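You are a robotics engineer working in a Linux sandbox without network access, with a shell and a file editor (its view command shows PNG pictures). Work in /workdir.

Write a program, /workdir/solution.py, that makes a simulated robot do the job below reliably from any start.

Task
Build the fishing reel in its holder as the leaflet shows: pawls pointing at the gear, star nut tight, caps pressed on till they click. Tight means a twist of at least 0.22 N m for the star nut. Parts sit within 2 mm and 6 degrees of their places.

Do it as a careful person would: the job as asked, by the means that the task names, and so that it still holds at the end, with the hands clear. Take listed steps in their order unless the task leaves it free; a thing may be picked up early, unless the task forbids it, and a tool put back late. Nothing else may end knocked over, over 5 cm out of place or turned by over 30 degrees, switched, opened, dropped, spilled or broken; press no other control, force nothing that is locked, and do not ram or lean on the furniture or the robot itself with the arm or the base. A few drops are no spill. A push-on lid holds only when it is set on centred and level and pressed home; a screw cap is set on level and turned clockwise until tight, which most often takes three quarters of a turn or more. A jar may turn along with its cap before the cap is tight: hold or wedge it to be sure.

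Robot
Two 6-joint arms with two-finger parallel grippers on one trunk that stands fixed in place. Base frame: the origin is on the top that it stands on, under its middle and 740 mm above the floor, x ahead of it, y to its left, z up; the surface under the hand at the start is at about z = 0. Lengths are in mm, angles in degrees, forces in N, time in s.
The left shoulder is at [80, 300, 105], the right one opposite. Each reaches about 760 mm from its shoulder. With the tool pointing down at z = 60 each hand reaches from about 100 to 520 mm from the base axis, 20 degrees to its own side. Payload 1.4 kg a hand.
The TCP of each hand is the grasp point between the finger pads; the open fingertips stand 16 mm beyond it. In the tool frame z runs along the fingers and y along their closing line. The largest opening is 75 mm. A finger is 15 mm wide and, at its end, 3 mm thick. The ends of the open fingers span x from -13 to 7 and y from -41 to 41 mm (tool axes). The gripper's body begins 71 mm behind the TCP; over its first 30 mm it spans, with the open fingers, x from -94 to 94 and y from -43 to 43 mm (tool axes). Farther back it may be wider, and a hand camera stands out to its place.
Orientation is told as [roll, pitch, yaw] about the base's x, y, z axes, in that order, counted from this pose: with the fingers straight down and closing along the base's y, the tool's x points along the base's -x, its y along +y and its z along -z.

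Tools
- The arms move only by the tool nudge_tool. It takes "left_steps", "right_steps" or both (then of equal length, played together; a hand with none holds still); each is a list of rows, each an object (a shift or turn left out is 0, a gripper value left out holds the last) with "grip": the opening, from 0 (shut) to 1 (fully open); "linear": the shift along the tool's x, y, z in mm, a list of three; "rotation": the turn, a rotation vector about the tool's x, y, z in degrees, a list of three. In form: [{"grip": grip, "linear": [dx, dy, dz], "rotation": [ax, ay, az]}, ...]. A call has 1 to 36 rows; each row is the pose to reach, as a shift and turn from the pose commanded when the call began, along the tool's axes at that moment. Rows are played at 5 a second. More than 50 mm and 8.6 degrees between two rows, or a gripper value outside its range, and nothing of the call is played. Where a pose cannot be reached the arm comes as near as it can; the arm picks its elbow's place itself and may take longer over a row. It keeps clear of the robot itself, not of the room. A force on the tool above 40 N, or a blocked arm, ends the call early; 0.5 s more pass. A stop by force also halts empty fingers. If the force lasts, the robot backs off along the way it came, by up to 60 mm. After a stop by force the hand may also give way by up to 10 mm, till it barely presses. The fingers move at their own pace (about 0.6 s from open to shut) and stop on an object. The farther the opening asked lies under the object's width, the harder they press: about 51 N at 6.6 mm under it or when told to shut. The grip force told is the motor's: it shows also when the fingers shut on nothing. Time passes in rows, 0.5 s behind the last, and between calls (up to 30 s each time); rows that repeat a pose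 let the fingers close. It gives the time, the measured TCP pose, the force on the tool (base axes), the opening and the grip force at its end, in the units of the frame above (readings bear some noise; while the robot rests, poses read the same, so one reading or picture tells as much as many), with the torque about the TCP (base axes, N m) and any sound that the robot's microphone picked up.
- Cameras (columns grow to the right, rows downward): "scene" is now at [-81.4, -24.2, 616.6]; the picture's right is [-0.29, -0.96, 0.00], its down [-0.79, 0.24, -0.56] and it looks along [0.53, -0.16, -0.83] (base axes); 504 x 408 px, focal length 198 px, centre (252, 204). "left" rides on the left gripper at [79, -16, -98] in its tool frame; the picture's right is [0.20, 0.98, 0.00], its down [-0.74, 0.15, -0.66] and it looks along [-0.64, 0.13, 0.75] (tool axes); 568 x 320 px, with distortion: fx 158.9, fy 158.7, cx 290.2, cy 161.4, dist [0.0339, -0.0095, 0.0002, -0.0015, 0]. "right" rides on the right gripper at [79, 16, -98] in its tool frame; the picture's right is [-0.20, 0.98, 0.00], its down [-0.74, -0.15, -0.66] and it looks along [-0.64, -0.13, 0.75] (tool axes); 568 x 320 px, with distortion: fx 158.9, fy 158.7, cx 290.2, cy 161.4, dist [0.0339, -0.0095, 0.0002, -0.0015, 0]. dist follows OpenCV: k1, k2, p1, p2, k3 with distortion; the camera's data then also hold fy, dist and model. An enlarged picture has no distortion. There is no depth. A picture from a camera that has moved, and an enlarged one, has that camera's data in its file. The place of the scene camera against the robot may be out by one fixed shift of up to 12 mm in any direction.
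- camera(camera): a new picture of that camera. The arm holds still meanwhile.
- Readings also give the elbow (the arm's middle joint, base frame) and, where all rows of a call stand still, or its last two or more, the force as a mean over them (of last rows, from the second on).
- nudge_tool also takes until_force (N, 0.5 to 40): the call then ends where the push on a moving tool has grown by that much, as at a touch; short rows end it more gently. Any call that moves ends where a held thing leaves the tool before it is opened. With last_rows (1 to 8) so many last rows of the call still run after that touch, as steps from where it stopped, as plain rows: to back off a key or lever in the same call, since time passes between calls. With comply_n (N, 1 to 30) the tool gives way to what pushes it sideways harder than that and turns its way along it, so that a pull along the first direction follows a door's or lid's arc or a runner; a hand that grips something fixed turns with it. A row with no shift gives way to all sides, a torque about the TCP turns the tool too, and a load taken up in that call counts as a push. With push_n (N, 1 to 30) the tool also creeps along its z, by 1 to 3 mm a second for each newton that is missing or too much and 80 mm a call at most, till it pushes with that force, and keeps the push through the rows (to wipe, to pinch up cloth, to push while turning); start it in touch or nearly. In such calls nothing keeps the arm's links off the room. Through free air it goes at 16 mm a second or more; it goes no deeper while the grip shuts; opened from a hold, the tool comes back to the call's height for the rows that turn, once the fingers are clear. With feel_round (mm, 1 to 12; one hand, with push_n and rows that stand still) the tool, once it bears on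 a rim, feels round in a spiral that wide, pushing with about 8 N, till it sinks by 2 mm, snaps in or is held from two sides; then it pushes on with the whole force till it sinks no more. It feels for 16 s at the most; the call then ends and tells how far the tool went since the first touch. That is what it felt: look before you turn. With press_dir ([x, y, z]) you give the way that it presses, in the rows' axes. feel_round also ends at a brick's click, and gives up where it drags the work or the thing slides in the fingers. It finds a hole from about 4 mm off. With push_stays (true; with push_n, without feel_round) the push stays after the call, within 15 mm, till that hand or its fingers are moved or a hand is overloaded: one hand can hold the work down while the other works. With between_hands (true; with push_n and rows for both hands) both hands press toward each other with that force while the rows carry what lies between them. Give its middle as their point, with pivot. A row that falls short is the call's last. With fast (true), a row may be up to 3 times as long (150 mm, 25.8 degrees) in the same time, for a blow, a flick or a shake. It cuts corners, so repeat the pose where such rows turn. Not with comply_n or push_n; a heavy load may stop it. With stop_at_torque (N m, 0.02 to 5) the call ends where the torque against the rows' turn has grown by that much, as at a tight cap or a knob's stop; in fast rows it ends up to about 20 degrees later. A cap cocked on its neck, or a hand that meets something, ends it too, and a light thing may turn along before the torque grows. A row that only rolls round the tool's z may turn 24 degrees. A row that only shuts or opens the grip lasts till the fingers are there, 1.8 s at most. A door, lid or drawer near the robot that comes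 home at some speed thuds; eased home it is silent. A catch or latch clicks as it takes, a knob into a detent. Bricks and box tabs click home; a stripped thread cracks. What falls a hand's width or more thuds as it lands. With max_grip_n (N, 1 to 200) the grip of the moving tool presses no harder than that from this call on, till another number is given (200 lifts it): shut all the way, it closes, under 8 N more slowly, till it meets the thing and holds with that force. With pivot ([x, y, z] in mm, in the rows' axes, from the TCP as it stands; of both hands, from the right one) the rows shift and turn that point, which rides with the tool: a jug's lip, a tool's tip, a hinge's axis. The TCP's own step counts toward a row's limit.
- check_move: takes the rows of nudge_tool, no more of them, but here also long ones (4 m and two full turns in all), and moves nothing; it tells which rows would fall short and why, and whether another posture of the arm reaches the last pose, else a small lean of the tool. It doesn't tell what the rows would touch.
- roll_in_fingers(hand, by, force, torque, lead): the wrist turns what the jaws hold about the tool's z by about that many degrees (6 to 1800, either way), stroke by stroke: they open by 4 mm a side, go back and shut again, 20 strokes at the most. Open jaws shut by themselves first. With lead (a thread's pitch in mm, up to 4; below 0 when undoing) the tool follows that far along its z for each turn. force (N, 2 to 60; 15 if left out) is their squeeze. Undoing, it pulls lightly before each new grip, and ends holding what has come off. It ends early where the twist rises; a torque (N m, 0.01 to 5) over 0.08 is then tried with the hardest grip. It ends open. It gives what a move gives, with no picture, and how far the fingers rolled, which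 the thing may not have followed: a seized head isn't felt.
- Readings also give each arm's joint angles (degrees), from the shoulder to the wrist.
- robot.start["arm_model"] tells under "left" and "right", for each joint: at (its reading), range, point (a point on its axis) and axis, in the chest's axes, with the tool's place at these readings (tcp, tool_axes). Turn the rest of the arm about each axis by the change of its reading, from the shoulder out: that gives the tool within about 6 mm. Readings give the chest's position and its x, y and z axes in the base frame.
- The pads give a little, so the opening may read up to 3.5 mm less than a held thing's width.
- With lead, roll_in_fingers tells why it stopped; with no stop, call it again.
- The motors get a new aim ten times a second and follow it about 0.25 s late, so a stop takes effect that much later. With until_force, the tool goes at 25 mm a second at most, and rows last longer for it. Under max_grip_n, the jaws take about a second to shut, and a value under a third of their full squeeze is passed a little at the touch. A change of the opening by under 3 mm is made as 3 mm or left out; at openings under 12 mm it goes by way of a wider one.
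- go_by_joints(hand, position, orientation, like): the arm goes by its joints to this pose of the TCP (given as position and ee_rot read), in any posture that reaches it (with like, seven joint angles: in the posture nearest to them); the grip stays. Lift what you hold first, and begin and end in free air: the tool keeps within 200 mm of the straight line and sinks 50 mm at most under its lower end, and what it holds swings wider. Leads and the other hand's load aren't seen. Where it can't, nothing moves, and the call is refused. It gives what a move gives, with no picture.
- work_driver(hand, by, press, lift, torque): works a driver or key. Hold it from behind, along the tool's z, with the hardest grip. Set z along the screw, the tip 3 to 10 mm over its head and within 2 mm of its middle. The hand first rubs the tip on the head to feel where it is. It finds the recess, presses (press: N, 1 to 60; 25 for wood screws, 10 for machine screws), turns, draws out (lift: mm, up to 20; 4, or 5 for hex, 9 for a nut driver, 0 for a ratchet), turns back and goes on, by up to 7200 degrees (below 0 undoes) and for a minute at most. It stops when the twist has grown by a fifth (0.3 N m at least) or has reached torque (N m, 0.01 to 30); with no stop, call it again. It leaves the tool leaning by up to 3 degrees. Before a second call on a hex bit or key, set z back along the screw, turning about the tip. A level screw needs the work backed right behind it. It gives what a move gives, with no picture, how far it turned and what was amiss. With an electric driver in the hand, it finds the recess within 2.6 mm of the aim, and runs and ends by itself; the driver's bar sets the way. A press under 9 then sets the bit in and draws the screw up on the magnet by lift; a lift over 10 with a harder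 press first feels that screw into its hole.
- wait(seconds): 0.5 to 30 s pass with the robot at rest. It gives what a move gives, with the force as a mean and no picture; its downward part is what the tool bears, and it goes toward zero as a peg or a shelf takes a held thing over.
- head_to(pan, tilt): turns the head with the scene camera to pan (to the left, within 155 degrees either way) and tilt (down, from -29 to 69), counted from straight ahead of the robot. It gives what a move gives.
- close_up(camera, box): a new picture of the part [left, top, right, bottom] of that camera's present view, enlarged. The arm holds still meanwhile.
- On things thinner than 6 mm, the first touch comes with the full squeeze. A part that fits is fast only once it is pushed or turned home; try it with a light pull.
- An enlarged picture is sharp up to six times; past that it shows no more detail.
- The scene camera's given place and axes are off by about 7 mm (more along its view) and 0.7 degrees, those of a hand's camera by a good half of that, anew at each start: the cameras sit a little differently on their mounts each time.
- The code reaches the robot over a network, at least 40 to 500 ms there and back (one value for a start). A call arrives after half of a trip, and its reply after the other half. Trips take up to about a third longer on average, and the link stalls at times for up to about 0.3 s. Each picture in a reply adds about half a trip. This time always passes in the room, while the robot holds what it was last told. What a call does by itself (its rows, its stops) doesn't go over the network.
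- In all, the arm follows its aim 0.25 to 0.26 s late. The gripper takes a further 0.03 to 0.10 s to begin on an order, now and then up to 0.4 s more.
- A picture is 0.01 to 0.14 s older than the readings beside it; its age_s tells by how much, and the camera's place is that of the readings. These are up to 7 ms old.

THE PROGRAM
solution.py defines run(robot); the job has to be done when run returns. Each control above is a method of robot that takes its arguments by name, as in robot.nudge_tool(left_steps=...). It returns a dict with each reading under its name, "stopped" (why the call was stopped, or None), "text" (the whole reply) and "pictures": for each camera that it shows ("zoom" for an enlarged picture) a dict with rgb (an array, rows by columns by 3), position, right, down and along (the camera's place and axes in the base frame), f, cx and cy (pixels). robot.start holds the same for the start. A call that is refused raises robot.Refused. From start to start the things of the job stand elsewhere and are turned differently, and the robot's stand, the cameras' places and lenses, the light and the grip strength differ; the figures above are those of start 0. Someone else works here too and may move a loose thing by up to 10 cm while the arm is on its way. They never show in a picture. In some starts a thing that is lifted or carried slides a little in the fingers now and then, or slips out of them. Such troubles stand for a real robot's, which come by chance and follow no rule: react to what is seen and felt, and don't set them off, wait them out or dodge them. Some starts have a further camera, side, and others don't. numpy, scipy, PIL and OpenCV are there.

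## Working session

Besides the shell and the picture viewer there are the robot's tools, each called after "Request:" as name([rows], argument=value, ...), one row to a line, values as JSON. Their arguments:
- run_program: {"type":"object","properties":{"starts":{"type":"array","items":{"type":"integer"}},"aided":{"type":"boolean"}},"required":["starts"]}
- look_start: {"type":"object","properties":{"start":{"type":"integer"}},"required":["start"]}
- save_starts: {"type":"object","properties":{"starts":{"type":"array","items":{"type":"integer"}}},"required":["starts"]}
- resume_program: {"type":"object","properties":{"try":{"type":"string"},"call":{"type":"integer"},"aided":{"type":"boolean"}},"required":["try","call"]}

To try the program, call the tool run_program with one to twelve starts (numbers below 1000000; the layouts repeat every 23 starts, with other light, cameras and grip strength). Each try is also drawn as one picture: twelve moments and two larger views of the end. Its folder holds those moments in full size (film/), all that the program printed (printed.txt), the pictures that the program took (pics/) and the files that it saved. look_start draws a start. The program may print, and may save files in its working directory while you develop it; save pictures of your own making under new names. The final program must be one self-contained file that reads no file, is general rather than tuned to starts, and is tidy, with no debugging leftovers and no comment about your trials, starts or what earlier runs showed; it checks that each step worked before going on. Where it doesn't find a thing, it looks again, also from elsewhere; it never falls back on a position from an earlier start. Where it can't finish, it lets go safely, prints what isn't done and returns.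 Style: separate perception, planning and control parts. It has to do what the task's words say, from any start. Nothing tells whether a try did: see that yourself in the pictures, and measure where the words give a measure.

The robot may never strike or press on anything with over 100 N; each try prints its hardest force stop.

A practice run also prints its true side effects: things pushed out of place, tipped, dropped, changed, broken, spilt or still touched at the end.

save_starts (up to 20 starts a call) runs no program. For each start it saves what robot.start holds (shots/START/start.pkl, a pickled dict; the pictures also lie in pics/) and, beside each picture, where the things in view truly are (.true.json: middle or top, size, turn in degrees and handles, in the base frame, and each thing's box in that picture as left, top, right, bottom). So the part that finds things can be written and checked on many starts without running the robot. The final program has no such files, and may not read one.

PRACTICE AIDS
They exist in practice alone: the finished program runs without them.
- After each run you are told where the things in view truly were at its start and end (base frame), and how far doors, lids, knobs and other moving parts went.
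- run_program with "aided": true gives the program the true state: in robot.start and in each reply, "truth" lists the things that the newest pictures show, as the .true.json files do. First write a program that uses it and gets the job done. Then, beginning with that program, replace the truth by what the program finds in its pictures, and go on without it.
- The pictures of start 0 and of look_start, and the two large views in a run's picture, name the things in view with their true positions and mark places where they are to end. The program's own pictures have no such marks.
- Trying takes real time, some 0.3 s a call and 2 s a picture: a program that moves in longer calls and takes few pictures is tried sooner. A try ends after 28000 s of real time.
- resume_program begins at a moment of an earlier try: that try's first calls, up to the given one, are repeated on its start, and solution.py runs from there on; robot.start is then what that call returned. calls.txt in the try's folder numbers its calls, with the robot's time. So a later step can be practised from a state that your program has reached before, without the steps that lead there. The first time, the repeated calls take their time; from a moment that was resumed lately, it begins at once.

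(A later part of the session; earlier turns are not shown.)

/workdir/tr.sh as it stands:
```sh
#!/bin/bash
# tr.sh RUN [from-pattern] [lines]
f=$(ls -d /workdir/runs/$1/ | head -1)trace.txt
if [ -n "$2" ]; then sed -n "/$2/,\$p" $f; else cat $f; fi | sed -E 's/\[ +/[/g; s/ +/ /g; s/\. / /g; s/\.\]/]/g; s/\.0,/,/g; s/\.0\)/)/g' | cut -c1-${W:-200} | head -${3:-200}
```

```bash
cd /workdir && W=190 ./tr.sh 030_start3 "==== FIT 0" 400 | grep -v "   slide\| slide \|follow" | cut -c1-190 | head -120
```

```text
 61.4 ==== FIT 0 back plate call 49 cpu 23
 61.4 plan back plate ('right', 0.6, 10)
 61.4 travel right [[155, 0, 129]]
 66.5 round #17 ['back plate 0.64 [169.6 54 ]'] err [-0.2 0.5 0.1 1.1 2.1 2.1 3.4 -7.9 -0.2]
 66.5 plan back plate ('right', 0.6, 10)
 66.5 PICK right back plate [169.6 54 0 ] r 370 way 0 lean 10 spare 6.00
 66.5 travel right [[169, 51, 124]]
 77.5 closed 11.00 59.90
 77.5 TRUTH reel back plate (176, 54, 60) -92.00
 79.0 held #20 back plate 0.61 gap 11.00 d [0.6 0.2 -0.4] [-0.4 -0.2 -0.2] wide 0.61
 79.0 travel right [[169, 52, 99], [283, -183, 106]]
 79.0 TRUTH reel back plate (222, 19, 49) -92.00
 82.3 TEXT stopped in row 9 (right hand): the held thing left the tool; the commanded pose is now the measured one
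 82.3 STOPPED stopped in row 9 (right hand): the held thing left the tool; the commanded pose is now the measured one
 82.3 PRINT Once more: the back plate slipped out of the fingers
 86.2 travel right [[198, -100, 144]]
 88.2 round #23 ['holder 0.68 [284.9 -183.1]', 'gear 0.70 [327.6 96 ]', 'back plate 0.68 [218.3 17.4]'] err [-0.2 1 0.1 0.8 1.7 2.1 1.2 -7 2.4]
 88.2 plan back plate ('right', 0.5, 10)
 88.2 travel right [[193, -31, 129]]
 92.0 round #26 ['holder 0.68 [284.8 -181.4]', 'back plate 0.68 [216.5 18.4]'] err [-0.2 1 0.1 0.9 1.6 2.2 1.5 -7.4 2.1]
 92.0 plan back plate ('right', 0.5, 10)
 92.0 PICK right back plate [216.5 18.4 0 ] r 354 way 9 lean 10 spare 6.00
 92.0 travel right [[215, 16, 124]]
 103.5 closed 11.00 60.00
 103.5 TRUTH reel back plate (223, 20, 62) -92.00
 105.1 held #29 back plate 0.61 gap 11.00 d [0.2 -0 -0.2] [-0.1 -0.1 0.2] wide 0.61
 105.1 travel right [[215, 17, 135], [284, -183, 135], [284, -183, 105]]
 105.1 TRUTH reel back plate (290, -177, 98) -90.00 tilt 1
 110.5 held #30 back plate 0.64 gap 11.00 d [0 -0 -0] [-0 0 -0] wide 0.65
 110.5 TRUTH reel back plate (290, -180, 87) -90.00 tilt 1
 113.1 held #32 back plate 0.64 gap 11.00 d [-0 -0 -0] [-0 0 -0] wide 0.64
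 113.1 TRUTH reel back plate (289, -181, 81) -90.00 tilt 1
 115.4 held #34 back plate 0.64 gap 11.00 d [0 -0 -0] [-0 0 0] wide 0.64
 115.4 TRUTH reel back plate (290, -182, 80) -90.00
 117.7 TRUTH reel back plate (290, -182, 81) -90.00 tilt 1
 118.9 TRUTH reel back plate (290, -181, 81) -90.00 tilt 1
 121.2 TRUTH reel back plate (290, -180, 72) -90.00 tilt 1
 123.1 TRUTH reel back plate (289, -181, 68) -90.00
 124.7 TRUTH reel back plate (290, -181, 67) -90.00
 126.5 TRUTH reel back plate (290, -180, 67) -90.00
 132.9 MEASURE #37 back plate 0.70 618 [0.4 0.7 1 ] 0.00 0.30 rival 0.31
 132.9 ==== FIT 1 pawl call 103 cpu 31
 132.9 travel right [[283, -185, 170], [424, -379, 169], [420, -379, 87]]
 140.8 round #40 ['washer rest 0.66 [380.4 -412.3]', 'cork washer 0.66 [380.5 -411.3]', 'handle 0.64 [453.1 -390.3]'] err [-0.2 0.8 0 0.4 2 2.1 1.6 -8.1 4.5]
 140.8 travel right [[248, -337, 81]]
 144.6 round #42 ['sleeve 0.63 [274.9 -367.4]'] err [-0.2 0.8 0 0.4 2 2.1 1.6 -8.1 4.5]
 144.6 travel right [[247, -336, 169], [214, -321, 171], [185, -324, 122]]
 153.5 round #44 ['holder 0.68 [285 -182.3]', 'handle 0.74 [182.1 -269.6]'] err [-0.2 0.8 0 0.2 2.3 2 1.5 -7.5 5 ]
 153.5 travel left [[-6, 611, 223]]
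 156.2 travel right [[16, -604, 215]]
 165.4 survey #45 9.06 17
 165.4 scene ['leaflet 0.95 [625 -150]', 'holder 0.68 [284 -182]', 'spool 0.64 [438 -222]', 'handle ca 0.75 [415 64]', 'handle ca 0.84 [491 33]', 'washer re 0.66 [380 -412]', 'cork wash 0.66
 165.4 travel left [[260, 299, 213]]
 185.3 travel right [[262, -300, 207]]
 190.1 survey #46 5.50 18
 190.1 scene ['leaflet 0.95 [625 -150]', 'holder 0.68 [284 -182]', 'handle ca 0.75 [415 64]', 'handle ca 0.84 [491 33]', 'washer re 0.66 [380 -412]', 'cork wash 0.66 [380 -411]', 'bearing 0.
 190.1 travel left [[-6, 611, 223]]
 206.8 travel right [[575, -82, 190]]
 210.3 round #47 [] err [-0.2 0.8 0 0.2 2.3 2 1.5 -7.5 5 ]
 210.3 travel right [[139, -617, 145]]
 217.2 round #48 ['star nut 0.49 [219.6 -612.5]'] err [-0.2 0.8 0 0.2 2.3 2 1.5 -7.5 5 ]
 217.2 travel right [[203, -581, 80]]
 220.4 round #49 ['star nut 0.54 [221.5 -611.2]'] err [-0.2 0.8 0 0.2 2.3 2 1.5 -7.5 5 ]
 220.4 travel right [[616, -479, 170]]
 225.9 round #50 [] err [-0.2 0.8 0 0.2 2.3 2 1.5 -7.5 5 ]
 225.9 travel right [[76, -438, 144]]
 233.3 round #51 [] err [-0.2 0.8 0 0.2 2.3 2 1.5 -7.5 5 ]
 233.3 travel right [[583, -219, 200]]
 241.2 round #52 [] err [-0.2 0.8 0 0.2 2.3 2 1.5 -7.5 5 ]
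 241.2 travel right [[150, 77, 145]]
 246.4 round #54 ['gear 0.70 [327.5 99.6]', 'bearing 0.75 [355.7 172 ]', 'pawl 0.59 [217.7 157.5]', 'pawl 0.55 [229.7 208.5]'] err [-0.3 0.9 0.1 1.1 2.2 2.1 2.4 -8.3 3.5]
 246.4 plan pawl ('right', 5.1, 17)
 246.4 plan pawl ('right', 5.8, 24)
 246.4 travel right [[206, 124, 79]]
 251.0 round #57 ['pawl 0.59 [218.8 156.9]', 'pawl 0.55 [230.4 207.7]'] err [-0.3 0.9 0.1 0.8 2.2 2.4 1.8 -8.3 2.9]
 251.0 plan pawl ('right', 5, 17)
 251.0 PICK right pawl [218.8 156.9 0 ] r 483 way -63 lean 17 spare 6.00
 251.0 travel right [[215, 156, 36]]
 263.1 felt 3.67
 265.4 TRUTH check pawl (224, 153, 5) 12.00 tilt 1
 267.0 closed 13.80 59.90
 267.0 TRUTH check pawl (222, 152, 12) 12.00 tilt 1
 268.6 held #60 pawl 0.70 gap 13.80 d [1.5 -0 -0.3] [-1.1 0.3 -3 ] wide 0.70
 268.6 PRINT Once more: the pawl has to be taken anew
 268.6 TRUTH check pawl (222, 151, 23) 12.00 tilt 2
 270.8 SET_DOWN right [180 70 0]
 270.8 travel right [[179, 67, 35]]
 270.8 TRUTH check pawl (183, 72, 22) 75.00 tilt 1
 274.6 held #61 pawl 0.77 gap 13.80 d [0 -0 -0] [-0 0.2 -0.1] wide 0.77
 274.6 TRUTH check pawl (183, 72, 8) 75.00 tilt 1
 276.6 TRUTH check pawl (183, 72, 5) 75.00 tilt 1
 277.8 TRUTH check pawl (183, 72, 5) 75.00
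 279.0 TRUTH check pawl (183, 73, 5) 75.00
 284.0 plan pawl ('right', 4, 17)
 284.0 plan pawl ('right', 5.7, 24)
 284.0 travel right [[168, 36, 79]]
 286.2 round #63 ['pawl 0.59 [180 68.9]'] err [-0.4 1.1 0.1 0.6 1.9 2.4 3.3 -7.3 -0.4]
 286.2 plan pawl ('right', 4, 17)
 286.2 PICK right pawl [180 68.9 0 ] r 387 way 3 lean 17 spare 6.00
 286.2 travel right [[179, 65, 36]]
 293.7 felt 0.63
 297.6 closed 13.50 59.70
 297.6 TRUTH check pawl (183, 71, 14) 75.00 tilt 1
 299.2 held #66 pawl 0.72 gap 13.50 d [-1 0.1 0.2] [-0 0.7 0.8] wide 0.53
 299.2 travel right [[180, 65, 170], [285, -218, 170], [285, -218, 153]]
 299.2 TRUTH check pawl (284, -210, 141) 90.00 tilt 2
 305.9 held #67 pawl 0.77 gap 13.50 d [0 -0 -0] [-0.1 0.1 0 ] wide 0.77
 305.9 TRUTH check pawl (286, -209, 128) 89.00 tilt 1
 308.5 TRUTH check pawl (288, -210, 51) 89.00 tilt 1
 310.9 held #71 pawl 0.65 gap 13.50 d [-0 -0 0] [0 -0 0.3] wide 0.65
 310.9 TRUTH check pawl (286, -210, 45) 89.00 tilt 1
 313.2 held #75 pawl 0.68 gap 13.50 d [-0 0 0] [-0 0 0.1] wide 0.69
 313.2 TRUTH check pawl (286, -210, 41) 90.00 tilt 1
 315.5 held #79 pawl 0.67 gap 13.50 d [0 -0 -0] [-0 0 0.1] wide 0.67
 315.5 TRUTH check pawl (287, -210, 41) 90.00 tilt 1
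 317.9 TRUTH check pawl (286, -209, 40) 90.00 tilt 1
 319.0 TRUTH check pawl (285, -210, 39) 90.00 tilt 1
 320.2 TRUTH check pawl (285, -211, 39) 90.00 tilt 1
 321.4 TRUTH check pawl (285, -211, 30) 90.00 tilt 1
 323.1 TRUTH check pawl (285, -211, 30) 90.00
```

```bash
cd /workdir && W=190 ./tr.sh 030_start3 "==== FIT 2" 400 | cut -c1-190 | head -90; grep -n "TRUTH check pawl" runs/030_start3/trace.txt | tail -4
```

```text
 327.9 ==== FIT 2 pawl call 227 cpu 59
 327.9 plan pawl ('left', 3.8, 17)
 327.9 travel right [[286, -218, 69], [9, -604, 214]]
 340.2 travel left [[197, 194, 79]]
 345.0 follow #87 pawl ok 0.59 65 tool [-0.4 3.1 0.8] [0.6 0.8 0.2] thing [-0.2 -0.9] -0.20
 345.0 round #88 ['pawl 0.55 [230.3 206.8]'] err [0 -0 -0.1 -2.5 -0.2 -1.7 -10.8 2.8 3.7]
 345.0 plan pawl ('left', 3.8, 17)
 345.0 PICK left pawl [230.3 206.8 0 ] r 194 way 47 lean 17 spare 6.00
 345.0 travel left [[226, 205, 36]]
 347.4 follow #89 pawl ok 0.52 115 tool [-0.5 0.2 -0.3] [-0.3 0.1 -0.1] thing [1 -0.2] 1.50
 349.4 slide [1.9 7.9 -5.2] miss [-2.7 -8.3 1.1] 0.80 F [0.2 0.8 -0.4] tip z 20.12
 351.0 slide [2.6 8.2 -1.2] miss [-1.6 -9.2 3.8] 1.10 F [-1.5 -0.5 -0.9] tip z 22.55
 352.6 slide [1.7 8.9 -9.8] miss [-1.4 -8.5 2.8] 0.80 F [-0.9 -1.4 0.4] tip z 15.74
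 352.6 follow #90 pawl ok 0.52 126 tool [0 -0.1 0.1] [-0.3 -0.1 0 ] thing [-0 0] 0.30
 354.6 slide [1.3 8.5 -2.9] miss [-0.9 -7.8 3 ] 1.00 F [1.4 -0.8 0.5] tip z 15.80
 356.1 slide [1 7.6 -2.9] miss [-0.9 -7.1 2.2] 0.90 F [-0.4 -0.6 0.8] tip z 15.02
 357.7 slide [1 6.9 -8.1] miss [-2.4 -8 1.3] 1.00 F [0 -0.2 1.2] tip z 8.16
 357.7 TRUTH check pawl (235, 204, 5) 23.00
 359.7 slide [2.4 7.8 -10.8] miss [-2.9 -7.9 5 ] 1.00 F [-1.7 -1 5.6] tip z 2.46
 359.7 felt 2.45
 360.9 slide [0.8 6.6 2.9] miss [-7.4 -2.7 -2.1] 1.60 F [-0.1 -0.1 -1 ] tip z 0.90
 362.0 slide [7.1 2.7 2 ] miss [-1.9 -5 1.6] 0.70 F [0.9 0.1 -1 ] tip z 4.52
 362.0 TRUTH check pawl (243, 201, 5) 20.00
 363.6 closed 0.00 45.90
 366.5 slide [0 0 16] miss [1.2 -4.6 2.8] 0.90 F [0 -0.4 -1.5] tip z 25.29
 366.5 PRINT Once more: the fingers missed the pawl
 366.5 plan pawl ('left', 3.8, 17)
 366.5 travel left [[196, 208, 79]]
 368.9 follow #91 pawl ok 0.62 49 tool [-3 1 -0.4] [0.3 0.3 0.3] thing [4.1 -0.9] -0.80
 368.9 round #92 ['pawl 0.55 [235.2 205.6]'] err [-0.1 -0.2 -0.2 -2 -0.6 -2.2 -10.1 5.9 -0.4]
 368.9 plan pawl ('left', 3.8, 17)
 368.9 PICK left pawl [235.2 205.6 0 ] r 199 way 48 lean 17 spare 6.00
 368.9 travel left [[231, 204, 36]]
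 371.8 follow #93 pawl ok 0.50 114 tool [-0.4 0.4 0.4] [-0.1 -0 -0.1] thing [0.9 -1.6] 0.90
 373.4 slide [1.5 3 -1 ] miss [-0.3 -4.7 2.4] 0.70 F [-0.7 1.9 -0.5] tip z 21.25
 374.6 slide [0.4 4.6 -2.4] miss [0.3 -4.8 0.8] 0.40 F [0.3 -0.3 0.5] tip z 19.67
 376.1 slide [-0.2 4.7 -6.7] miss [-0.9 -4.7 0.6] 0.40 F [0.4 0 0.7] tip z 13.56
 376.1 follow #94 pawl ok 0.53 114 tool [-0.1 -0 0.4] [-0.1 -0.1 0 ] thing [0 -0] -0.30
 377.8 slide [1.1 4.7 -1 ] miss [-1.1 -5 0.5] 0.60 F [1.1 -0.9 0.2] tip z 13.36
 378.9 slide [1.2 4.8 -0.5] miss [-2.8 -3.2 0.2] 0.50 F [0.2 0.2 0.4] tip z 13.15
 380.3 slide [2.8 3.1 -6.2] miss [-1.8 -5.1 0.8] 0.60 F [0 -0.2 1 ] tip z 7.74
 382.0 slide [1.8 5 -10.3] miss [-2 -4.4 2.7] 0.70 F [-2.1 -0.5 3.6] tip z 0.15
 382.0 felt 0.14
 383.2 slide [2 4.3 2.9] miss [-1.6 -7 3.8] 1.10 F [-0.1 -0.7 0.1] tip z 6.60
 384.4 slide [1.7 6.8 -3.8] miss [-1.8 -5.1 1.1] 1.00 F [0.2 -0.4 1.1] tip z 3.93
 384.4 TRUTH check pawl (246, 200, 5) 44.00
 385.9 closed 12.50 59.90
 385.9 TRUTH check pawl (247, 195, 18) 43.00
 387.5 slide [0 0 12] miss [-0.5 -5.1 1.1] 1.00 F [-0.6 0.5 -0.7] load z 13.12
 387.5 held #95 pawl 0.46 gap 12.50 d [-3.7 -0.1 0.9] [-0.2 1 0.8] wide 0.44
 387.5 travel left [[293, -149, 146]]
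 387.5 TRUTH check pawl (328, 32, 6) -77.00 tilt 90
 390.9 TEXT stopped in row 9 (left hand): the held thing left the tool; the commanded pose is now the measured one
 390.9 STOPPED stopped in row 9 (left hand): the held thing left the tool; the commanded pose is now the measured one
 390.9 PRINT Once more: the pawl slipped out of the fingers
 394.7 slide [0 0 12] miss [-0.7 0.1 -4.9] 0.20 F [-0.8 1.3 -0.7] tip z 112.23
 394.7 travel left [[249, 111, 145]]
 397.0 follow #96 holder ok 0.69 147 tool [0.8 -3 0.7] [-0.6 -0.5 -0.3] thing [-0 0.7] 0.90
 397.0 follow #97 handle cap FAIL 0.71 8 tool [0 0 0] [0 0 0] thing [0 0] 0.00
 397.0 follow #98 bearing ok 0.62 206 tool [0.5 -0.1 0.4] [0.1 -0.3 -0.2] thing [-1.6 0.8] -0.00
 397.0 follow #99 gear ok 0.65 130 tool [0.1 -0.2 -0 ] [0 -0.1 -0 ] thing [-0.5 1.7] -0.10
 397.0 round #100 ['holder 0.68 [284.8 -181.4]', 'bearing 0.75 [354.1 172.8]', 'gear 0.70 [327 101.3]'] err [-0.2 -0.4 -0.1 -3.1 -0.5 -1.8 -12.6 5.9 1.4]
 397.0 travel left [[-3, 614, 222]]
 404.9 travel right [[249, -343, 80]]
 408.7 follow #101 holder FAIL 0.00 0 tool [0 0 0] [0 0 0] thing [0 0] 0.00
 408.7 round #102 ['sleeve 0.63 [274.2 -367.3]', 'line guard 0.38 [249.1 -278.3]'] err [-0.7 1.2 -0.4 0.3 2.1 1.4 -1.3 -6.7 3.4]
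 408.7 travel right [[575, -82, 190]]
 414.2 round #103 [] err [-0.7 1.2 -0.4 0.3 2.1 1.4 -1.3 -6.7 3.4]
 414.2 travel left [[-3, 614, 222]]
 416.1 travel right [[9, -604, 214]]
 423.1 survey #104 9.26 22
 423.1 scene ['leaflet 0.95 [625 -150]', 'holder 0.68 [284 -181]', 'handle ca 0.84 [491 33]', 'bearing 0.79 [375 300]', 'back plat 0.68 [285 -180]', 'handle 0.64 [453 -390]', 'handle 0.74 [1
 423.1 travel left [[259, 302, 212]]
 443.3 travel right [[260, -302, 206]]
 448.1 survey #105 6.31 23
 448.1 scene ['leaflet 0.95 [625 -150]', 'holder 0.68 [284 -181]', 'handle ca 0.84 [491 33]', 'bearing 0.79 [375 300]', 'back plat 0.68 [285 -180]', 'handle 0.64 [453 -390]', 'handle 0.74 [1
 448.1 travel left [[-3, 614, 222]]
 465.5 travel right [[215, -267, 95]]
 467.7 follow #106 holder ok 0.71 152 tool [0.4 1.5 -0.2] [0.2 0.3 -0 ] thing [-0.3 -0.2] -0.50
 467.7 follow #107 handle ok 0.75 229 tool [0.2 -0 -0.4] [0.1 -0 -0 ] thing [-0.2 -0.1] -0.00
 467.7 round #108 ['holder 0.68 [284.5 -181.6]', 'handle 0.74 [181.9 -269.7]'] err [-0.7 1.2 -0.4 0.4 2.4 1.5 0 -6.1 3 ]
 467.7 travel right [[213, -263, 170], [11, -440, 170], [11, -440, 144]]
 473.4 round #109 ['line guard 0.36 [17.1 -376.6]', 'line guard 0.41 [37.6 -392.9]'] err [-0.7 1.2 -0.4 0.4 2.4 1.5 0 -6.1 3 ]
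 473.4 travel right [[12, -603, 213]]
 477.9 travel left [[45, -133, 220]]
 487.3 round #110 [] err [-0.2 -0.4 -0.1 -3.1 -0.5 -1.8 -12.6 5.9 1.4]
 487.3 travel left [[-3, 614, 222]]
 497.4 travel right [[140, -647, 144]]
 499.8 follow #111 star nut ok 0.74 212 tool [2.3 -0.7 1.5] [-0.1 -0.4 -0 ] thing [-3.9 0.6] -0.10
 499.8 round #112 ['star nut 0.54 [217.6 -610.5]'] err [-0.6 1.1 -0.4 0.4 2.7 1.6 0.8 -7 3.8]
278: 362.0       TRUTH check pawl (243.0, 201.0, 5.0) 20.00
301: 384.4       TRUTH check pawl (246.0, 200.0, 5.0) 44.00
303: 385.9       TRUTH check pawl (247.0, 195.0, 18.0) 43.00
307: 387.5       TRUTH check pawl (328.0, 32.0, 6.0) -77.00 tilt 90
```

```bash
cd /workdir && cat src/45_hand_eye.py src/60_control.py
```

```text
# ======================================================================================================
# Perception: where a hand truly is, and what its camera sees
# ======================================================================================================

JOINT_ERRORS = np.array([0.35, 0.35, 0.4, 2.8, 1.8, 1.6])
ERROR_DRIFT = np.array([0.04, 0.06, 0.06, 0.3, 0.2, 0.2, 0.8, 0.8, 1.0])
STRAY = np.array([0.4, 0.4, 0.4, 0.7, 0.5, 0.5, 5.0, 5.0, 5.0])
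GOOD_FIT = 0.4


class Posture:
    """An arm's joint readings, and a running estimate of how far the true joints and the true tool are off them.

    The tool's position is read rightly where the arm starts; its orientation isn't.
    """

    def __init__(self, side, start):
        self.linkage = Linkage(side)
        self.read = self.gap = None
        self.shunned = []
        self.note(start)
        effect = np.vstack([np.eye(6), -self.linkage.twist(self.read, self.linkage.tool(self.read).p)[:3]]) * JOINT_ERRORS
        self.errors, self.covariance = np.zeros(9), effect @ effect.T + np.diag((1.5 * ERROR_DRIFT) ** 2)

    def note(self, reply):
        side = self.linkage.side
        roll, pitch, yaw = reply[side + "_ee_rot"]
        read = self.linkage.solve(Pose(reply[side + "_position"], rot_z(yaw) @ rot_y(pitch) @ rot_x(roll) @ TOOL_DOWN))[0]
        if self.read is not None:
            change = np.abs(read - self.read).max()
            self.covariance = self.covariance + np.diag(ERROR_DRIFT ** 2) * min(change / 60 + 0.02 * (change > 0.1), 1.0)
        self.read, self.gap = read, float(reply[side + "_finger_gap"])

    @property
    def tool(self):
        return self.tool_at(self.read)

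    def tool_at(self, read):
        return self.linkage.tool(read + self.errors[:6]).shifted(self.errors[6:])

    def nearest_joints(self, tool):
        """The readings that bring the tool nearest to a pose, and how much room they have to the arm's limits."""
        joints, short = self.linkage.solve(tool.shifted(-self.errors[6:]))
        joints = joints - self.errors[:6]
        room = min((joints - LOWEST_JOINTS).min(), (HIGHEST_JOINTS - joints).min(), joints[2] - FOREARM_BEND, -2 * short)
        return np.clip(joints, LOWEST_JOINTS + 1, HIGHEST_JOINTS - 1), room

    def shun(self, *readings):
        """Notes joint readings that the arm didn't get to or past."""
        self.shunned += [self.linkage.tool(read) for read in readings]

    def effect_at(self, point):
        return np.hstack([self.linkage.twist(self.read + self.errors[:6], point), np.eye(6)[:, :3]])

    def unsure_at(self, point):
        effect = self.effect_at(point)[:2]
        return math.sqrt(np.linalg.eigvalsh(effect @ self.covariance @ effect.T)[-1])

    def felt(self, point, height):
        """Takes in that a point of the hand touches something at a known height."""
        effect = self.effect_at(point)[2]
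        gain = self.covariance @ effect / (effect @ self.covariance @ effect + 0.3 ** 2)
        self.errors = self.errors + gain * (height - point[2])
        self.covariance = self.covariance - np.outer(gain, effect @ self.covariance)

    def blockers(self):
        """The arm, for views of other cameras."""
        return [(Shape(self.linkage.links(self.read + self.errors[:6])), Pose()), (hand_shape(round(self.gap)), self.tool),
                (camera_shape(self.linkage.sign), self.tool)]


class HandEye:
    """A hand's camera. Its views are told in the tool's frame."""

    def __init__(self, robot, posture):
        self.posture = posture
        self.camera = Camera(robot, posture.linkage.side)
        self.mount = posture.tool.inverse() @ self.camera.told

    def view(self, points, zoom):
        """A view of some points of the base frame, or None if they are out of sight."""
        pictures = self.camera.take(self.posture.tool @ self.mount, points, zoom)
        if not pictures:
            return None
        return View.stitched(pictures, self.mount, [(hand_shape(round(self.posture.gap, 1)), Pose())])

    def calibrate(self):
        """Finds the camera's true place on the hand from the fingertips in its picture; tells if it could."""
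        hand = hand_shape(round(self.posture.gap, 1))
        view = self.view(self.posture.tool([(x, y, z) for x, z in ((0, 25), (0, -25)) for y in (-55, 55)]), 3.0)
        view.blockers = []
        doubt = Doubt(spread(8, 0.4), about=self.mount.p)
        poses = [Pose(depth * self.mount.axis) for depth in range(-20, 21, 4)]
        coarse = view.shrunk(0.5)
        fits = [refine([coarse], hand, pose, Pose(), doubt)
                for pose in slide_search(coarse, hand, poses, 15, keep=5, in_plane=False)]
        if not fits:
            return False
        fit = refine([view], hand, max(fits, key=lambda fit: fit.score).pose, Pose(), doubt, widths=(2, 1.2, 1), spacing=3)
        if fit.score > 0.4:
            self.mount = fit.pose.inverse() @ self.mount
        return fit.score > 0.4

    def follow(self, view, thing, others=(), least=0.3, play=None, yaw_play=3.0, finest=8.0, astray=False):
        """Finds a known thing in a view, and returns its pose in the tool's frame or None.

        This corrects both the thing's place and the idea of where the hand is, which may have gone astray.
        """
        shape, posture = thing.kind.shape, self.posture
        covariance = posture.covariance + astray * np.diag(STRAY ** 2)
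        world = view.moved(posture.tool)
        middle, general, in_depth = sight_errors(world, shape, thing.pose, others)
        about, effect = thing.pose.inverse()(middle), posture.effect_at(middle)
        play = max(thing.unsure, 1.0) if play is None else play
        own = spread((play, play, 0.01), (0.01, 0.01, 40.0 if shape.marks and thing.turned else yaw_play))
        total = effect @ covariance @ effect.T + own + general
        reach = np.clip(2 + 3 * math.sqrt(np.linalg.eigvalsh(total[:3, :3])[-1]), 4, 30 if astray else 45)
        total += in_depth
        turns = np.arange(-2 * yaw_play, 2 * yaw_play + 1, 6.0) if thing.kind.period and yaw_play > 5 else [0.0]
        ray, depths = unit(middle - world.pose.p), np.arange(-15, 16, 5.0) if astray else [0.0]
        poses = [thing.pose.turned(rot_z(turn)).shifted(depth * ray) for turn in turns for depth in depths]
        fit = locate(world, shape, poses, reach, Doubt(total, about), others, thing.pose, finest, thing.turned, not astray)
        off = np.concatenate([fit.pose(about) - middle, rotation_vector(fit.pose.R @ thing.pose.R.T)])
        pull = np.linalg.solve(total, off)
        if fit.score < least or fit.count < 15 or off @ pull > 80 * fit.score ** 2:
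            return None
        if reach > 10 and thing.kind not in LARGE_KINDS and painted_share(world, thing.kind, fit.pose) < 0.5:
            return None
        seen_at = posture.tool.inverse() @ fit.pose
        gain = covariance @ effect.T @ np.linalg.inv(total)
        posture.errors = posture.errors - gain @ off
        posture.covariance = covariance - gain @ (total - np.linalg.inv(fit.information)) @ gain.T
        moved = own @ pull
        thing.pose = thing.pose.turned(rot_z(moved[5]), middle).shifted(flat(moved))
        thing.unsure, thing.turned = min(thing.unsure, max(2.0, posture.unsure_at(thing.middle))), False
        return seen_at

    def insist(self, view, thing, others, least=0.3, **options):
        """Follows a thing; before a poor fit is taken, a good one is looked for farther off."""
        for bar, astray in ((GOOD_FIT, False), (GOOD_FIT, True), (least, False)):
            if seen_at := self.follow(view, thing, others, bar, astray=astray, **options):
                return seen_at
        return None

    def look_round(self, scene, point, reach):
        """Brings the scene up to date around a point: finds the known things again, and notes new ones."""
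        zoom = float(np.clip(norm(self.posture.tool(self.mount.p) - point) / reach, 2.5, 4.5))
        view = self.view([point + share * reach * way for way in round_directions(12) for share in (0.1, 0.6, 1)], zoom)
        if view is None:
            return []
        self.clear_cells(scene, view, point, reach)
        world = view.moved(self.posture.tool)
        seen = [thing for thing in scene.near(point, reach) if thing.kind is not LEAFLET and thing.state != FITTED
                and len(world.outline(*thing.placed)[0]) > 6]
        poses = {}
        for thing in sorted(seen, key=lambda thing: (thing.kind not in LARGE_KINDS, -thing.merit)):
            others = [other.placed for other in scene.near(thing.pose.p, 120, [thing]) if other.unsure < 3]
            if thing.kind in (HOLDER, PLATE) and norm(flat(thing.pose.p - point)) < 40 and not scene.one(PLATE, FITTED):
                thing.pose = right_way_round(world, thing.kind, thing.pose, others)
            if thing.kind in LARGE_KINDS or thing.merit > 0.45:
                poses[thing] = self.follow(view, thing, others, 0.35 if thing.kind in LARGE_KINDS else 0.5, finest=4.0)
        confirmed = [thing for thing in poses if poses[thing]]
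        finder = Finder(view.moved(self.posture.tool))
        finder.explain(FEET, Pose(), 8)
        for thing in scene.near(point, reach + 200):
            if thing.kind is REST and any(washer not in confirmed for washer in scene.loose(WASHER)):
                continue
            if thing in confirmed:
                finder.explain(thing.kind.shape, self.posture.tool @ poses[thing], 2)
            elif thing.state != LOOSE or thing.kind in LARGE_KINDS and thing not in seen:
                finder.explain(*thing.placed, 8)
        scene.drop_absent(finder, confirmed)
        for kind in LARGE_KINDS:
            if scene.one(kind) in [None] + [thing for thing in seen if thing not in confirmed and thing.state == LOOSE]:
                sighting = finder.large(kind, point, reach)
                if sighting and sighting.merit > 0.3:
                    confirmed.append(self.take_in(scene, sighting))
                    finder.explain(kind.shape, sighting.pose)
        for sighting in finder.small(SMALL_KINDS, lambda place: norm(flat(place - point)) < reach + 20):
            confirmed.append(self.take_in(scene, sighting))
        scene.map_clutter()
        return confirmed

    def take_in(self, scene, sighting):
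        return scene.take_in(sighting, math.hypot(2.0, self.posture.unsure_at(sighting.pose.p)), True)

    def clear_cells(self, scene, view, point, reach):
        colours = Finder(view.moved(self.posture.tool)).from_above(CELLS)
        near = np.hypot(*(CELLS - point)[..., :2].transpose(2, 0, 1)) < reach + 50
        scene.bare |= ndimage.binary_erosion(colours == TABLE, iterations=2) & near

    def seated(self, kind, place, rise, others):
        """Fits a thing that sits on a pin, at its place or somewhere above it."""
        shape, heights = kind.shape, np.arange(-2, rise + 1, 2.0)
        view = self.view([place.p + z * UP for z in (0, shape.height + rise)], 4.5 if shape.radius < 30 else 2.0)
        if view is None:
            return Fit(place, 0.0, 0.0)
        view = view.moved(self.posture.tool).around(np.concatenate([place.raised(z)(shape.corners) for z in (-2, rise)]), 5, 5.0)
        doubt = Doubt(spread((0.6, 0.6, 2), (1, 1, 8)))
        turns = {NUT: (0, -15, 15, 30), PAWL: (0, -20, 20)}.get(kind, (0,))
        poses = [place.raised(z).turned(rot_z(turn)) for z in heights for turn in turns]
        fits = [refine([view], shape, pose, pose, doubt, others, (4.0, 2.0, 1.2), 4.0) for pose in poses]
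        return max(fits, key=lambda fit: fit.score * math.sqrt(fit.count))

    def held(self, view, kind, expected, shift, turn, others):
        """Fits a thing between the fingers. Its doubt is told along the hand's way, the closing line and its own axis."""
        way = unit(np.cross([0, 1, 0], expected.axis))
        axes = np.array([way, np.cross(expected.axis, way), expected.axis]).T
        about, own = expected.inverse()([0, 0, 10]), spread(shift, turn, axes)
        total = own + sight_errors(view, kind.shape, expected, others)[2]
        fit = locate(view, kind.shape, [expected], 2 + 2 * max(shift), Doubt(total, about), others, expected, 8.0)
        off = np.concatenate([fit.pose(about) - expected(about), rotation_vector(fit.pose.R @ expected.R.T)])
        moved = own @ np.linalg.solve(total, off)
        return Fit(expected.turned(rotation(moved[3:]), expected(about)).shifted(moved[:3]), fit.score, fit.count)

# ======================================================================================================
# Control: moving an arm
# ======================================================================================================

FULL_OPENING = 75.0
USUAL_TRAIL = np.array([0.2, 0.62, 0.38, 0.3, 0.43, 0.22])
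MOST_SAG = np.array([0.15, 1.0, 1.0, 1.0, 0.4, 0.3])
JOINT_STIFFNESS = np.array([80.0, 80.0, 80.0, 10.0, 10.0, 10.0])


class Trouble(Exception):
    """A step went wrong, and has to be begun again."""


class Slip(Trouble):
    """The load has left the fingers."""


class Arm:
    """Moves one arm. Friction makes each joint trail its aim, so the aim is put ahead by what was seen of that."""

    def __init__(self, robot, side):
        self.robot, self.side = robot, side
        self.posture = Posture(side, robot.start)
        self.linkage = self.posture.linkage
        self.eye = HandEye(robot, self.posture)
        self.aim = self.posture.read.copy()
        self.trail = USUAL_TRAIL * [[-1], [1]]
        self.aim_known = True
        self.push = 0.0
        self.clicks = 0
        self.reply = robot.start
        self.load = self.grasp = None

    @property
    def tool(self):
        return self.posture.tool

    @property
    def gap(self):
        return self.posture.gap

    def note(self, reply):
        self.reply = reply
        self.posture.note(reply)
        self.clicks += any(sound in reply["text"] for sound in ("click", "snap"))
        if self.load:
            self.load.pose = self.tool @ self.grasp.part

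    def play(self, aims, opening=None, **options):
        """Plays rows of joint aims; tells whether all were played."""
        aims = np.clip(aims, LOWEST_JOINTS + 0.3, HIGHEST_JOINTS - 0.3)
        aims[:, 2] = np.maximum(aims[:, 2], FOREARM_BEND + 1)
        for first in range(0, len(aims), 36):
            back = self.linkage.tool(self.aim).inverse()
            steps = [back @ self.linkage.tool(aim) for aim in aims[first:first + 36]]
            rows = [{"linear": step.p.tolist(), "rotation": rotation_vector(step.R).tolist()} for step in steps]
            if opening is not None:
                rows[0]["grip"] = float(np.clip(opening / FULL_OPENING, 0, 1))
            try:
                self.note(self.robot.nudge_tool(**{self.side + "_steps": rows}, **options))
            except self.robot.Refused as refusal:
                raise Trouble(f"a move was refused: {refusal}") from None
            self.aim = aims[first:first + 36][-1]
            refused = "out of reach" in self.reply["text"] or "would meet" in self.reply["text"]
            if refused:
                self.posture.shun(self.posture.read, aims[-1])
            stopped = refused or self.reply["stopped"]
            if stopped:
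                self.aim, self.aim_known, self.push = self.posture.read.copy(), False, 0.0
            if self.load and (self.gap < self.grasp.hold.width - 6 or "left the tool" in self.reply["text"]):
                raise Slip(f"the {self.load.kind.name} slipped out of the fingers")
            if stopped:
                return False
        return True

    def follow(self, path, opening=None, free=False, push=0.0, **options):
        """Goes through joint readings, pushing down with some force by the end.

        After a slow move through free air, it notes how far each joint trails.
        """
        self.find_aim()
        middle, half = self.trail.mean(0), (self.trail[1] - self.trail[0]) / 2
        lead, last, aims = np.clip((self.ahead - middle) / half, -1, 1), self.posture.read, []
        for joints, force in zip(path, np.linspace(self.push, push, len(path) + 1)[1:]):
            lead, last = np.clip(lead + (joints - last) / 0.06, -1, 1), joints
            aims.append(joints + middle + lead * half + self.bend(joints, force))
        self.push = push
        done = self.play(self.in_steps(aims + aims[-1:]), opening, **options)
        if done and free and not push:
            surprise = np.clip(self.ahead - middle - lead * half, -0.3, 0.3) * (np.abs(lead) > 0.99)
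            middle = np.clip(middle + 0.25 * surprise, -MOST_SAG, MOST_SAG)
            half = np.clip(half + 0.2 * surprise * lead, 0.4 * USUAL_TRAIL, 2.5 * USUAL_TRAIL)
            self.trail = middle + half * [[-1], [1]]
        return done

    @property
    def ahead(self):
        """How far the aim is ahead of the joints, apart from what the load and the push need."""
        return self.aim - self.posture.read - self.bend(self.posture.read, self.push)

    def bend(self, joints, push):
        """How far the aim has to be ahead of the joints for the hand to bear its load and push down with a force."""
        force = (self.load.kind.weight if self.load else 0.0) - push
        levers = np.degrees(self.linkage.twist(joints, self.linkage.tool(joints)((0, 0, 12)))[2]) / 1000
        return np.degrees(levers * force / JOINT_STIFFNESS)

    def in_steps(self, aims):
        """Puts in rows where two aims lie too far apart."""
        rows = [self.aim]
        for aim in aims:
            for count in itertools.count(2):
                between = np.linspace(rows[-1], aim, count)
                poses = [self.linkage.tool(joints) for joints in between]
                if all(norm(a.p - b.p) < 46 and a.turn_to(b) < 8 for a, b in zip(poses, poses[1:])):
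                    break
            rows += list(between[1:])
        return np.array(rows[1:])

    def travel(self, stations, opening=None, pace=40.0):
        """Goes by the joints from station to station, slowing down at each."""
        path, last = [], self.posture.read
        for station in stations:
            poses = [self.linkage.tool(joints) for joints in np.linspace(last, station, 7)]
            rows = sum(max(norm(a.p - b.p) / pace, a.turn_to(b) / 7.0) for a, b in zip(poses, poses[1:]))
            if rows > 0.02:
                share = np.linspace(0, 1, 2 + math.ceil(1.25 * rows))[1:]
                share = share - np.sin(2 * math.pi * share) / (8 * math.pi)
                path += [last + part * (station - last) for part in share]
            last = station
        if not self.follow(path or [last], opening):
            raise Trouble("the arm was stopped on its way")

    def slide(self, tool, pace=8.0, opening=None, free=True, push=0.0):
        """Takes the tool straight to a pose, by so many mm a row."""
        start = self.tool
        count = max(1, math.ceil(max(norm(tool.p - start.p) / pace, start.turn_to(tool) / 5)))
        shares_of_way = list(np.linspace(0, 1, count + 1)[1:-1]) + [1 - 0.3 / count] * (count > 1) + [1.0]
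        return self.follow([self.posture.nearest_joints(start.toward(tool, share))[0] for share in shares_of_way],
                           opening, free and pace <= 10, push)

    def swing(self, tool, about, angle, push=0.0, **options):
        """Turns the tool from a pose about an upright axis."""
        angles = np.linspace(0, angle, 1 + math.ceil(abs(angle) / 7.5))[1:]
        path = [self.posture.nearest_joints(tool.turned(rot_z(a), about))[0] for a in angles]
        return not path or self.follow(path, push=push, **options)

    @property
    def twist(self):
        """The torque against a clockwise turn."""
        return float(self.reply[self.side + "_ft_torque"][2])

    def settle(self, tool, point=(0, 0, FINGERTIP), within=0.45, tries=4):
        """Goes to a pose again and again, till a point of the tool lies right above or at its place."""
        for _ in range(tries):
            miss = tool(point) - self.tool(point)
            if norm(miss[:2]) < within and abs(miss[2]) < max(within, 1.2) and self.tool.turn_to(tool) < max(within, 0.8):
                return
            self.slide(tool)

    def lower(self, tool, step=9.0):
        """Sinks to a pose by short steps; tells whether nothing held the hand or its load up."""
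        for _ in range(30):
            height = max(self.tool.p[2] - tool.p[2] - step, 0.0)
            self.slide(tool.raised(height), 5.0, free=False)
            if self.tool.p[2] - tool.p[2] - height > (3.5 if height == 0 else 0.6 * step):
                return False
            if height == 0:
                return True
        return False

    def touch_down(self, tool, beyond=8.0):
        """Sinks through a pose till the hand or its load is held up; tells whether it was."""
        for depth in np.arange(2.5, beyond + 0.1, 2.0):
            self.slide(tool.raised(-depth), 4.0, free=False)
            if self.tool.p[2] - (tool.p[2] - depth) > 1.7:
                return True
        return False

    def press(self, tool, firmest, beyond=3.0):
        """Goes down the line through a pose, pushing the harder the less it sinks, till it sinks no more."""
        push = 0.0
        for _ in range(40):
            before = self.tool.p[2]
            if not self.slide(tool.raised(before - 6 - tool.p[2]), 3.0, free=False, push=push):
                return
            sunk = before - self.tool.p[2]
            if sunk < 0.4 and push >= firmest or self.tool.p[2] < tool.p[2] - beyond:
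                return
            push = min(push + max(5 - sunk, 0.0), firmest)

    def relax(self):
        """Aims the joints at where they are."""
        self.push = 0.0
        self.play(self.in_steps(list(np.linspace(self.aim, self.posture.read + self.trail.mean(0), 3)[1:])))

    def open(self, opening):
        self.play(np.array([self.aim] * 2), opening)

    def close(self, force):
        self.play(np.array([self.aim] * 3), 0.0, max_grip_n=force)

    def find_aim(self):
        """After a stop the aim is not known exactly; an absolute move to where the hand is sets it anew."""
        if not self.aim_known:
            aim = self.linkage.tool(self.aim)
            axes = aim.R @ TOOL_DOWN
            angles = [bearing_of((axes[2, 2], axes[2, 1])), -math.degrees(math.asin(axes[2, 0])), bearing_of(axes[:, 0])]
            try:
                self.note(self.robot.go_by_joints(hand=self.side, position=aim.p.tolist(), orientation=angles,
                                                  like=list(self.reply[self.side + "_joint angles"])))
                self.aim_known = True
            except self.robot.Refused:
                pass
```

```bash
cd /workdir && W=170 ./tr.sh 030_start11 "==== FIT 10" 400 | cut -c1-170 | head -75
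```

```text
 855.9 ==== FIT 10 star nut call 640 cpu 113
 855.9 plan star nut ('left', 0.4, 10)
 855.9 travel left [[261, 210, 138], [117, -21, 80]]
 861.8 follow #296 star nut ok 0.65 200 tool [0.3 1.6 -0.7] [0.3 0 0 ] thing [-3 -6.5] -0.20
 861.8 round #297 ['star nut 0.68 [120.6 -62.8]'] err [0.4 0.6 -0.4 1.4 -1 -0.4 1 5.1 1.9]
 861.8 plan star nut ('left', 0.4, 10)
 861.8 PICK left star nut [120.6 -62.8 0 ] r 367 way -34 lean 10 spare 6.00
 861.8 travel left [[121, -60, 37]]
 864.9 follow #298 star nut ok 0.51 490 tool [1.1 -0 -1.3] [0.1 -0.1 0 ] thing [-3.6 0.1] -0.40
 866.4 slide [-5.4 0.3 2.2] miss [-0.1 1.7 -1.3] 0.60 F [1.1 0.8 -0.9] tip z 19.64
 867.4 slide [0.1 -1.5 -4.7] miss [-0.3 -1.5 0.7] 0.30 F [0.8 -0.6 1.1] tip z 15.65
 867.4 follow #299 star nut ok 0.50 507 tool [-0.7 0.6 -0.8] [0.1 0 0 ] thing [0.4 -0.1] 0.50
 869.2 slide [1.4 0.7 -9.4] miss [-0.4 0.1 -0.1] 0.20 F [0.6 0.6 1.7] tip z 5.33
 870.7 slide [0.4 -0.2 -7.8] miss [-0.3 -0.1 6.9] 0.20 F [-0.3 -1 7.3] tip z 4.42
 870.7 felt 4.41
 871.7 slide [0.7 2.6 0.9] miss [-0.5 -1.5 -0.2] 0.40 F [-0.6 -0.5 1.1] tip z 1.20
 872.8 slide [0.5 1.4 0.3] miss [2.1 -1.4 1.2] 0.30 F [0.1 -0.1 -0.4] tip z 2.61
 872.8 TRUTH star nut (125, -57, 6) -25.00 tilt 1
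 874.2 closed 42.60 59.40
 874.2 TRUTH star nut (125, -57, 19) -25.00 tilt 1
 875.7 slide [0 0 12] miss [-0.5 0.1 1 ] 0.00 F [-0.1 -0.5 -0.9] load z 13.03
 875.7 held #300 star nut 0.53 gap 42.60 d [1.8 0.3 -0.2] [-0.5 -0.4 0.3] wide 0.50
 875.7 travel left [[261, 210, 151], [356, 168, 151]]
 875.7 TRUTH star nut (355, 167, 141) 45.00
 881.6 held #301 star nut 0.52 gap 42.60 d [0.1 0.1 -0 ] [0.2 0.1 0.2] wide 0.53
 881.6 follow #302 holder ok 0.51 273 tool [0.5 -3.3 1.4] [-0.5 -0.1 -0 ] thing [0 0] 0.00
 881.6 follow #303 back plate ok 0.60 346 tool [-0.3 0.6 1 ] [-0 0 -0] thing [0.4 -1.9] 0.20
 881.6 follow #304 back plate FAIL 0.32 116 tool [0 0 0] [0 0 0] thing [0 0] 0.00
 881.6 TRUTH star nut (356, 168, 132) 46.00
 884.2 slide [1.2 0 -8.7] miss [-1.4 -0.5 0.4] 0.20 F [2.2 -1.6 1 ] load z 123.39
 884.2 held #305 star nut 0.53 gap 42.60 d [0 0 0] [0.2 -0 0.1] wide 0.53
 884.2 follow #306 holder ok 0.49 305 tool [0.2 0.4 -0.3] [0.1 -0.1 0 ] thing [-0.1 -0.1] -0.10
 884.2 follow #307 back plate ok 0.64 332 tool [-0 0.1 0.3] [0 0 0] thing [0.1 -0.7] -0.20
 884.2 follow #308 back plate FAIL 0.53 98 tool [0 0 0] [0 0 0] thing [0 0] 0.00
 884.2 TRUTH star nut (356, 167, 128) 46.00
 886.5 slide [1.2 -0.8 -4.9] miss [-1.3 -0.4 0.5] 0.20 F [3.3 -1.8 0.8] load z 119.00
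 886.5 TRUTH star nut (356, 167, 128) 46.00 tilt 1
 886.5 held #309 star nut 0.53 gap 42.60 d [-0 -0 0] [0.1 0 -0 ] wide 0.53
 886.5 follow #310 holder ok 0.47 301 tool [0.3 0.2 -0.1] [0 -0.1 0 ] thing [-0.1 -0.1] -0.10
 886.5 follow #311 back plate ok 0.64 328 tool [0 -0 0.2] [0 0 0] thing [-0.1 0 ] -0.00
 886.5 follow #312 back plate ok 0.56 82 tool [0.4 0.4 0.1] [-0.1 0.1 0 ] thing [-2.5 -1.7] -0.10
 886.5 TRUTH star nut (353, 164, 126) 45.00 tilt 1
 888.6 slide [-2.2 -1.8 -1.2] miss [-0.8 -0.8 -0 ] 0.10 F [2 -0.7 0.6] load z 117.96
 888.6 TRUTH star nut (354, 164, 126) 45.00 tilt 1
 889.7 slide [0.8 0.8 0 ] miss [0.7 -0.5 -0.5] 0.20 F [-1.2 -0.1 -0.8] load z 117.44
 890.8 slide [-0.7 0.5 0.6] miss [0.7 -0.3 -0.5] 0.20 F [0.5 0.2 -1.1] load z 117.53
 891.8 slide [-0.7 0.3 0.5] miss [-0.2 -0.5 -0.5] 0.10 F [-1.8 2 -1.1] load z 117.46
 891.8 TRUTH star nut (354, 164, 121) 45.00 tilt 1
 893.5 slide [0.2 0.5 -8.5] miss [1.1 -1.1 4.1] 0.90 F [1.4 -1.3 3.5] load z 113.10
 893.5 TRUTH star nut (354, 164, 121) 45.00 tilt 2
 895.0 slide [0 0 -6] miss [0.2 0.3 6 ] 1.10 F [0.8 -0.6 2.9] load z 113.08
 896.6 slide [0.1 -0.5 -6 ] miss [-0.2 0.3 4.8] 0.60 F [-1.4 -0.2 9.9] load z 111.89 push 4.97
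 898.3 slide [0.4 -0.4 -6 ] miss [-0.1 0.3 6 ] 0.60 F [0.1 0.4 11.5] load z 111.89 push 5.00
 898.3 TRUTH star nut (355, 164, 121) 45.00 tilt 1
 899.4 slide [-0.6 0.6 -1 ] miss [0.7 -0.9 1.3] 0.20 F [-1.5 0.5 4.9] load z 112.14 push 5.00
 899.4 TRUTH star nut (355, 169, 121) -30.00 tilt 1
 902.4 swing -75 z 112.43 xy [-1.1 2.4] ft 0.00 gap 42.60
 902.4 TRUTH star nut (356, 169, 122) -44.00 tilt 1
 903.6 swing -15 z 112.02 xy [-0.2 3.2] ft 0.06 gap 42.60
 904.7 TRUTH ball bearing (357, 167, 68) -105.00 tilt 1
 904.7 TRUTH line spool (358, 167, 65) 64.00
 904.7 TRUTH pressure plate (358, 166, 79) -87.00
 904.7 TRUTH spacer sleeve (358, 166, 89) -48.00
 904.7 TRUTH star nut (330, 222, 47) 73.00 tilt 104
 907.9 slide [-0.2 -3.1 -0.3] miss [1.3 0.1 -1.4] 0.20 F [0.2 -0.6 0.4] tip z 115.80
 914.2 follow #313 holder ok 0.71 356 tool [-0.2 0.3 3.3] [0 -0.1 -0 ] thing [0 -0] 0.10
 914.2 follow #314 back plate FAIL 0.59 358 tool [0 0 0] [0 0 0] thing [0 0] 0.00
 914.2 follow #315 back plate ok 0.47 164 tool [-0.1 -0.2 -0.3] [0.1 -0 0.1] thing [0.5 0.8] -1.30
 914.2 MEASURE #316 star nut 0.14 384 [0.8 0.2 11.8] -18.30 0.30 rival 0.13
 914.2 travel left [[354, 163, 169], [322, 178, 193]]
 922.8 follow #317 holder ok 0.68 315 tool [-1.5 1.4 -0.8] [0.3 0.4 0 ] thing [0 -0] -0.00
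 922.8 follow #318 back plate ok 0.53 374 tool [-0.4 -0.3 0.3] [0 -0 -0.1] thing [1.7 2.5] 0.70
 922.8 follow #319 back plate ok 0.60 38 tool [-0 0 -0] [-0 -0 -0] thing [0.2 -0.2] 0.00
 922.8 MEASURE #320 star nut 0.17 276 [-0.2 -0.1 18 ] 34.40 0.40 rival 0.17
 922.8 travel left [[304, 187, 228]]
```

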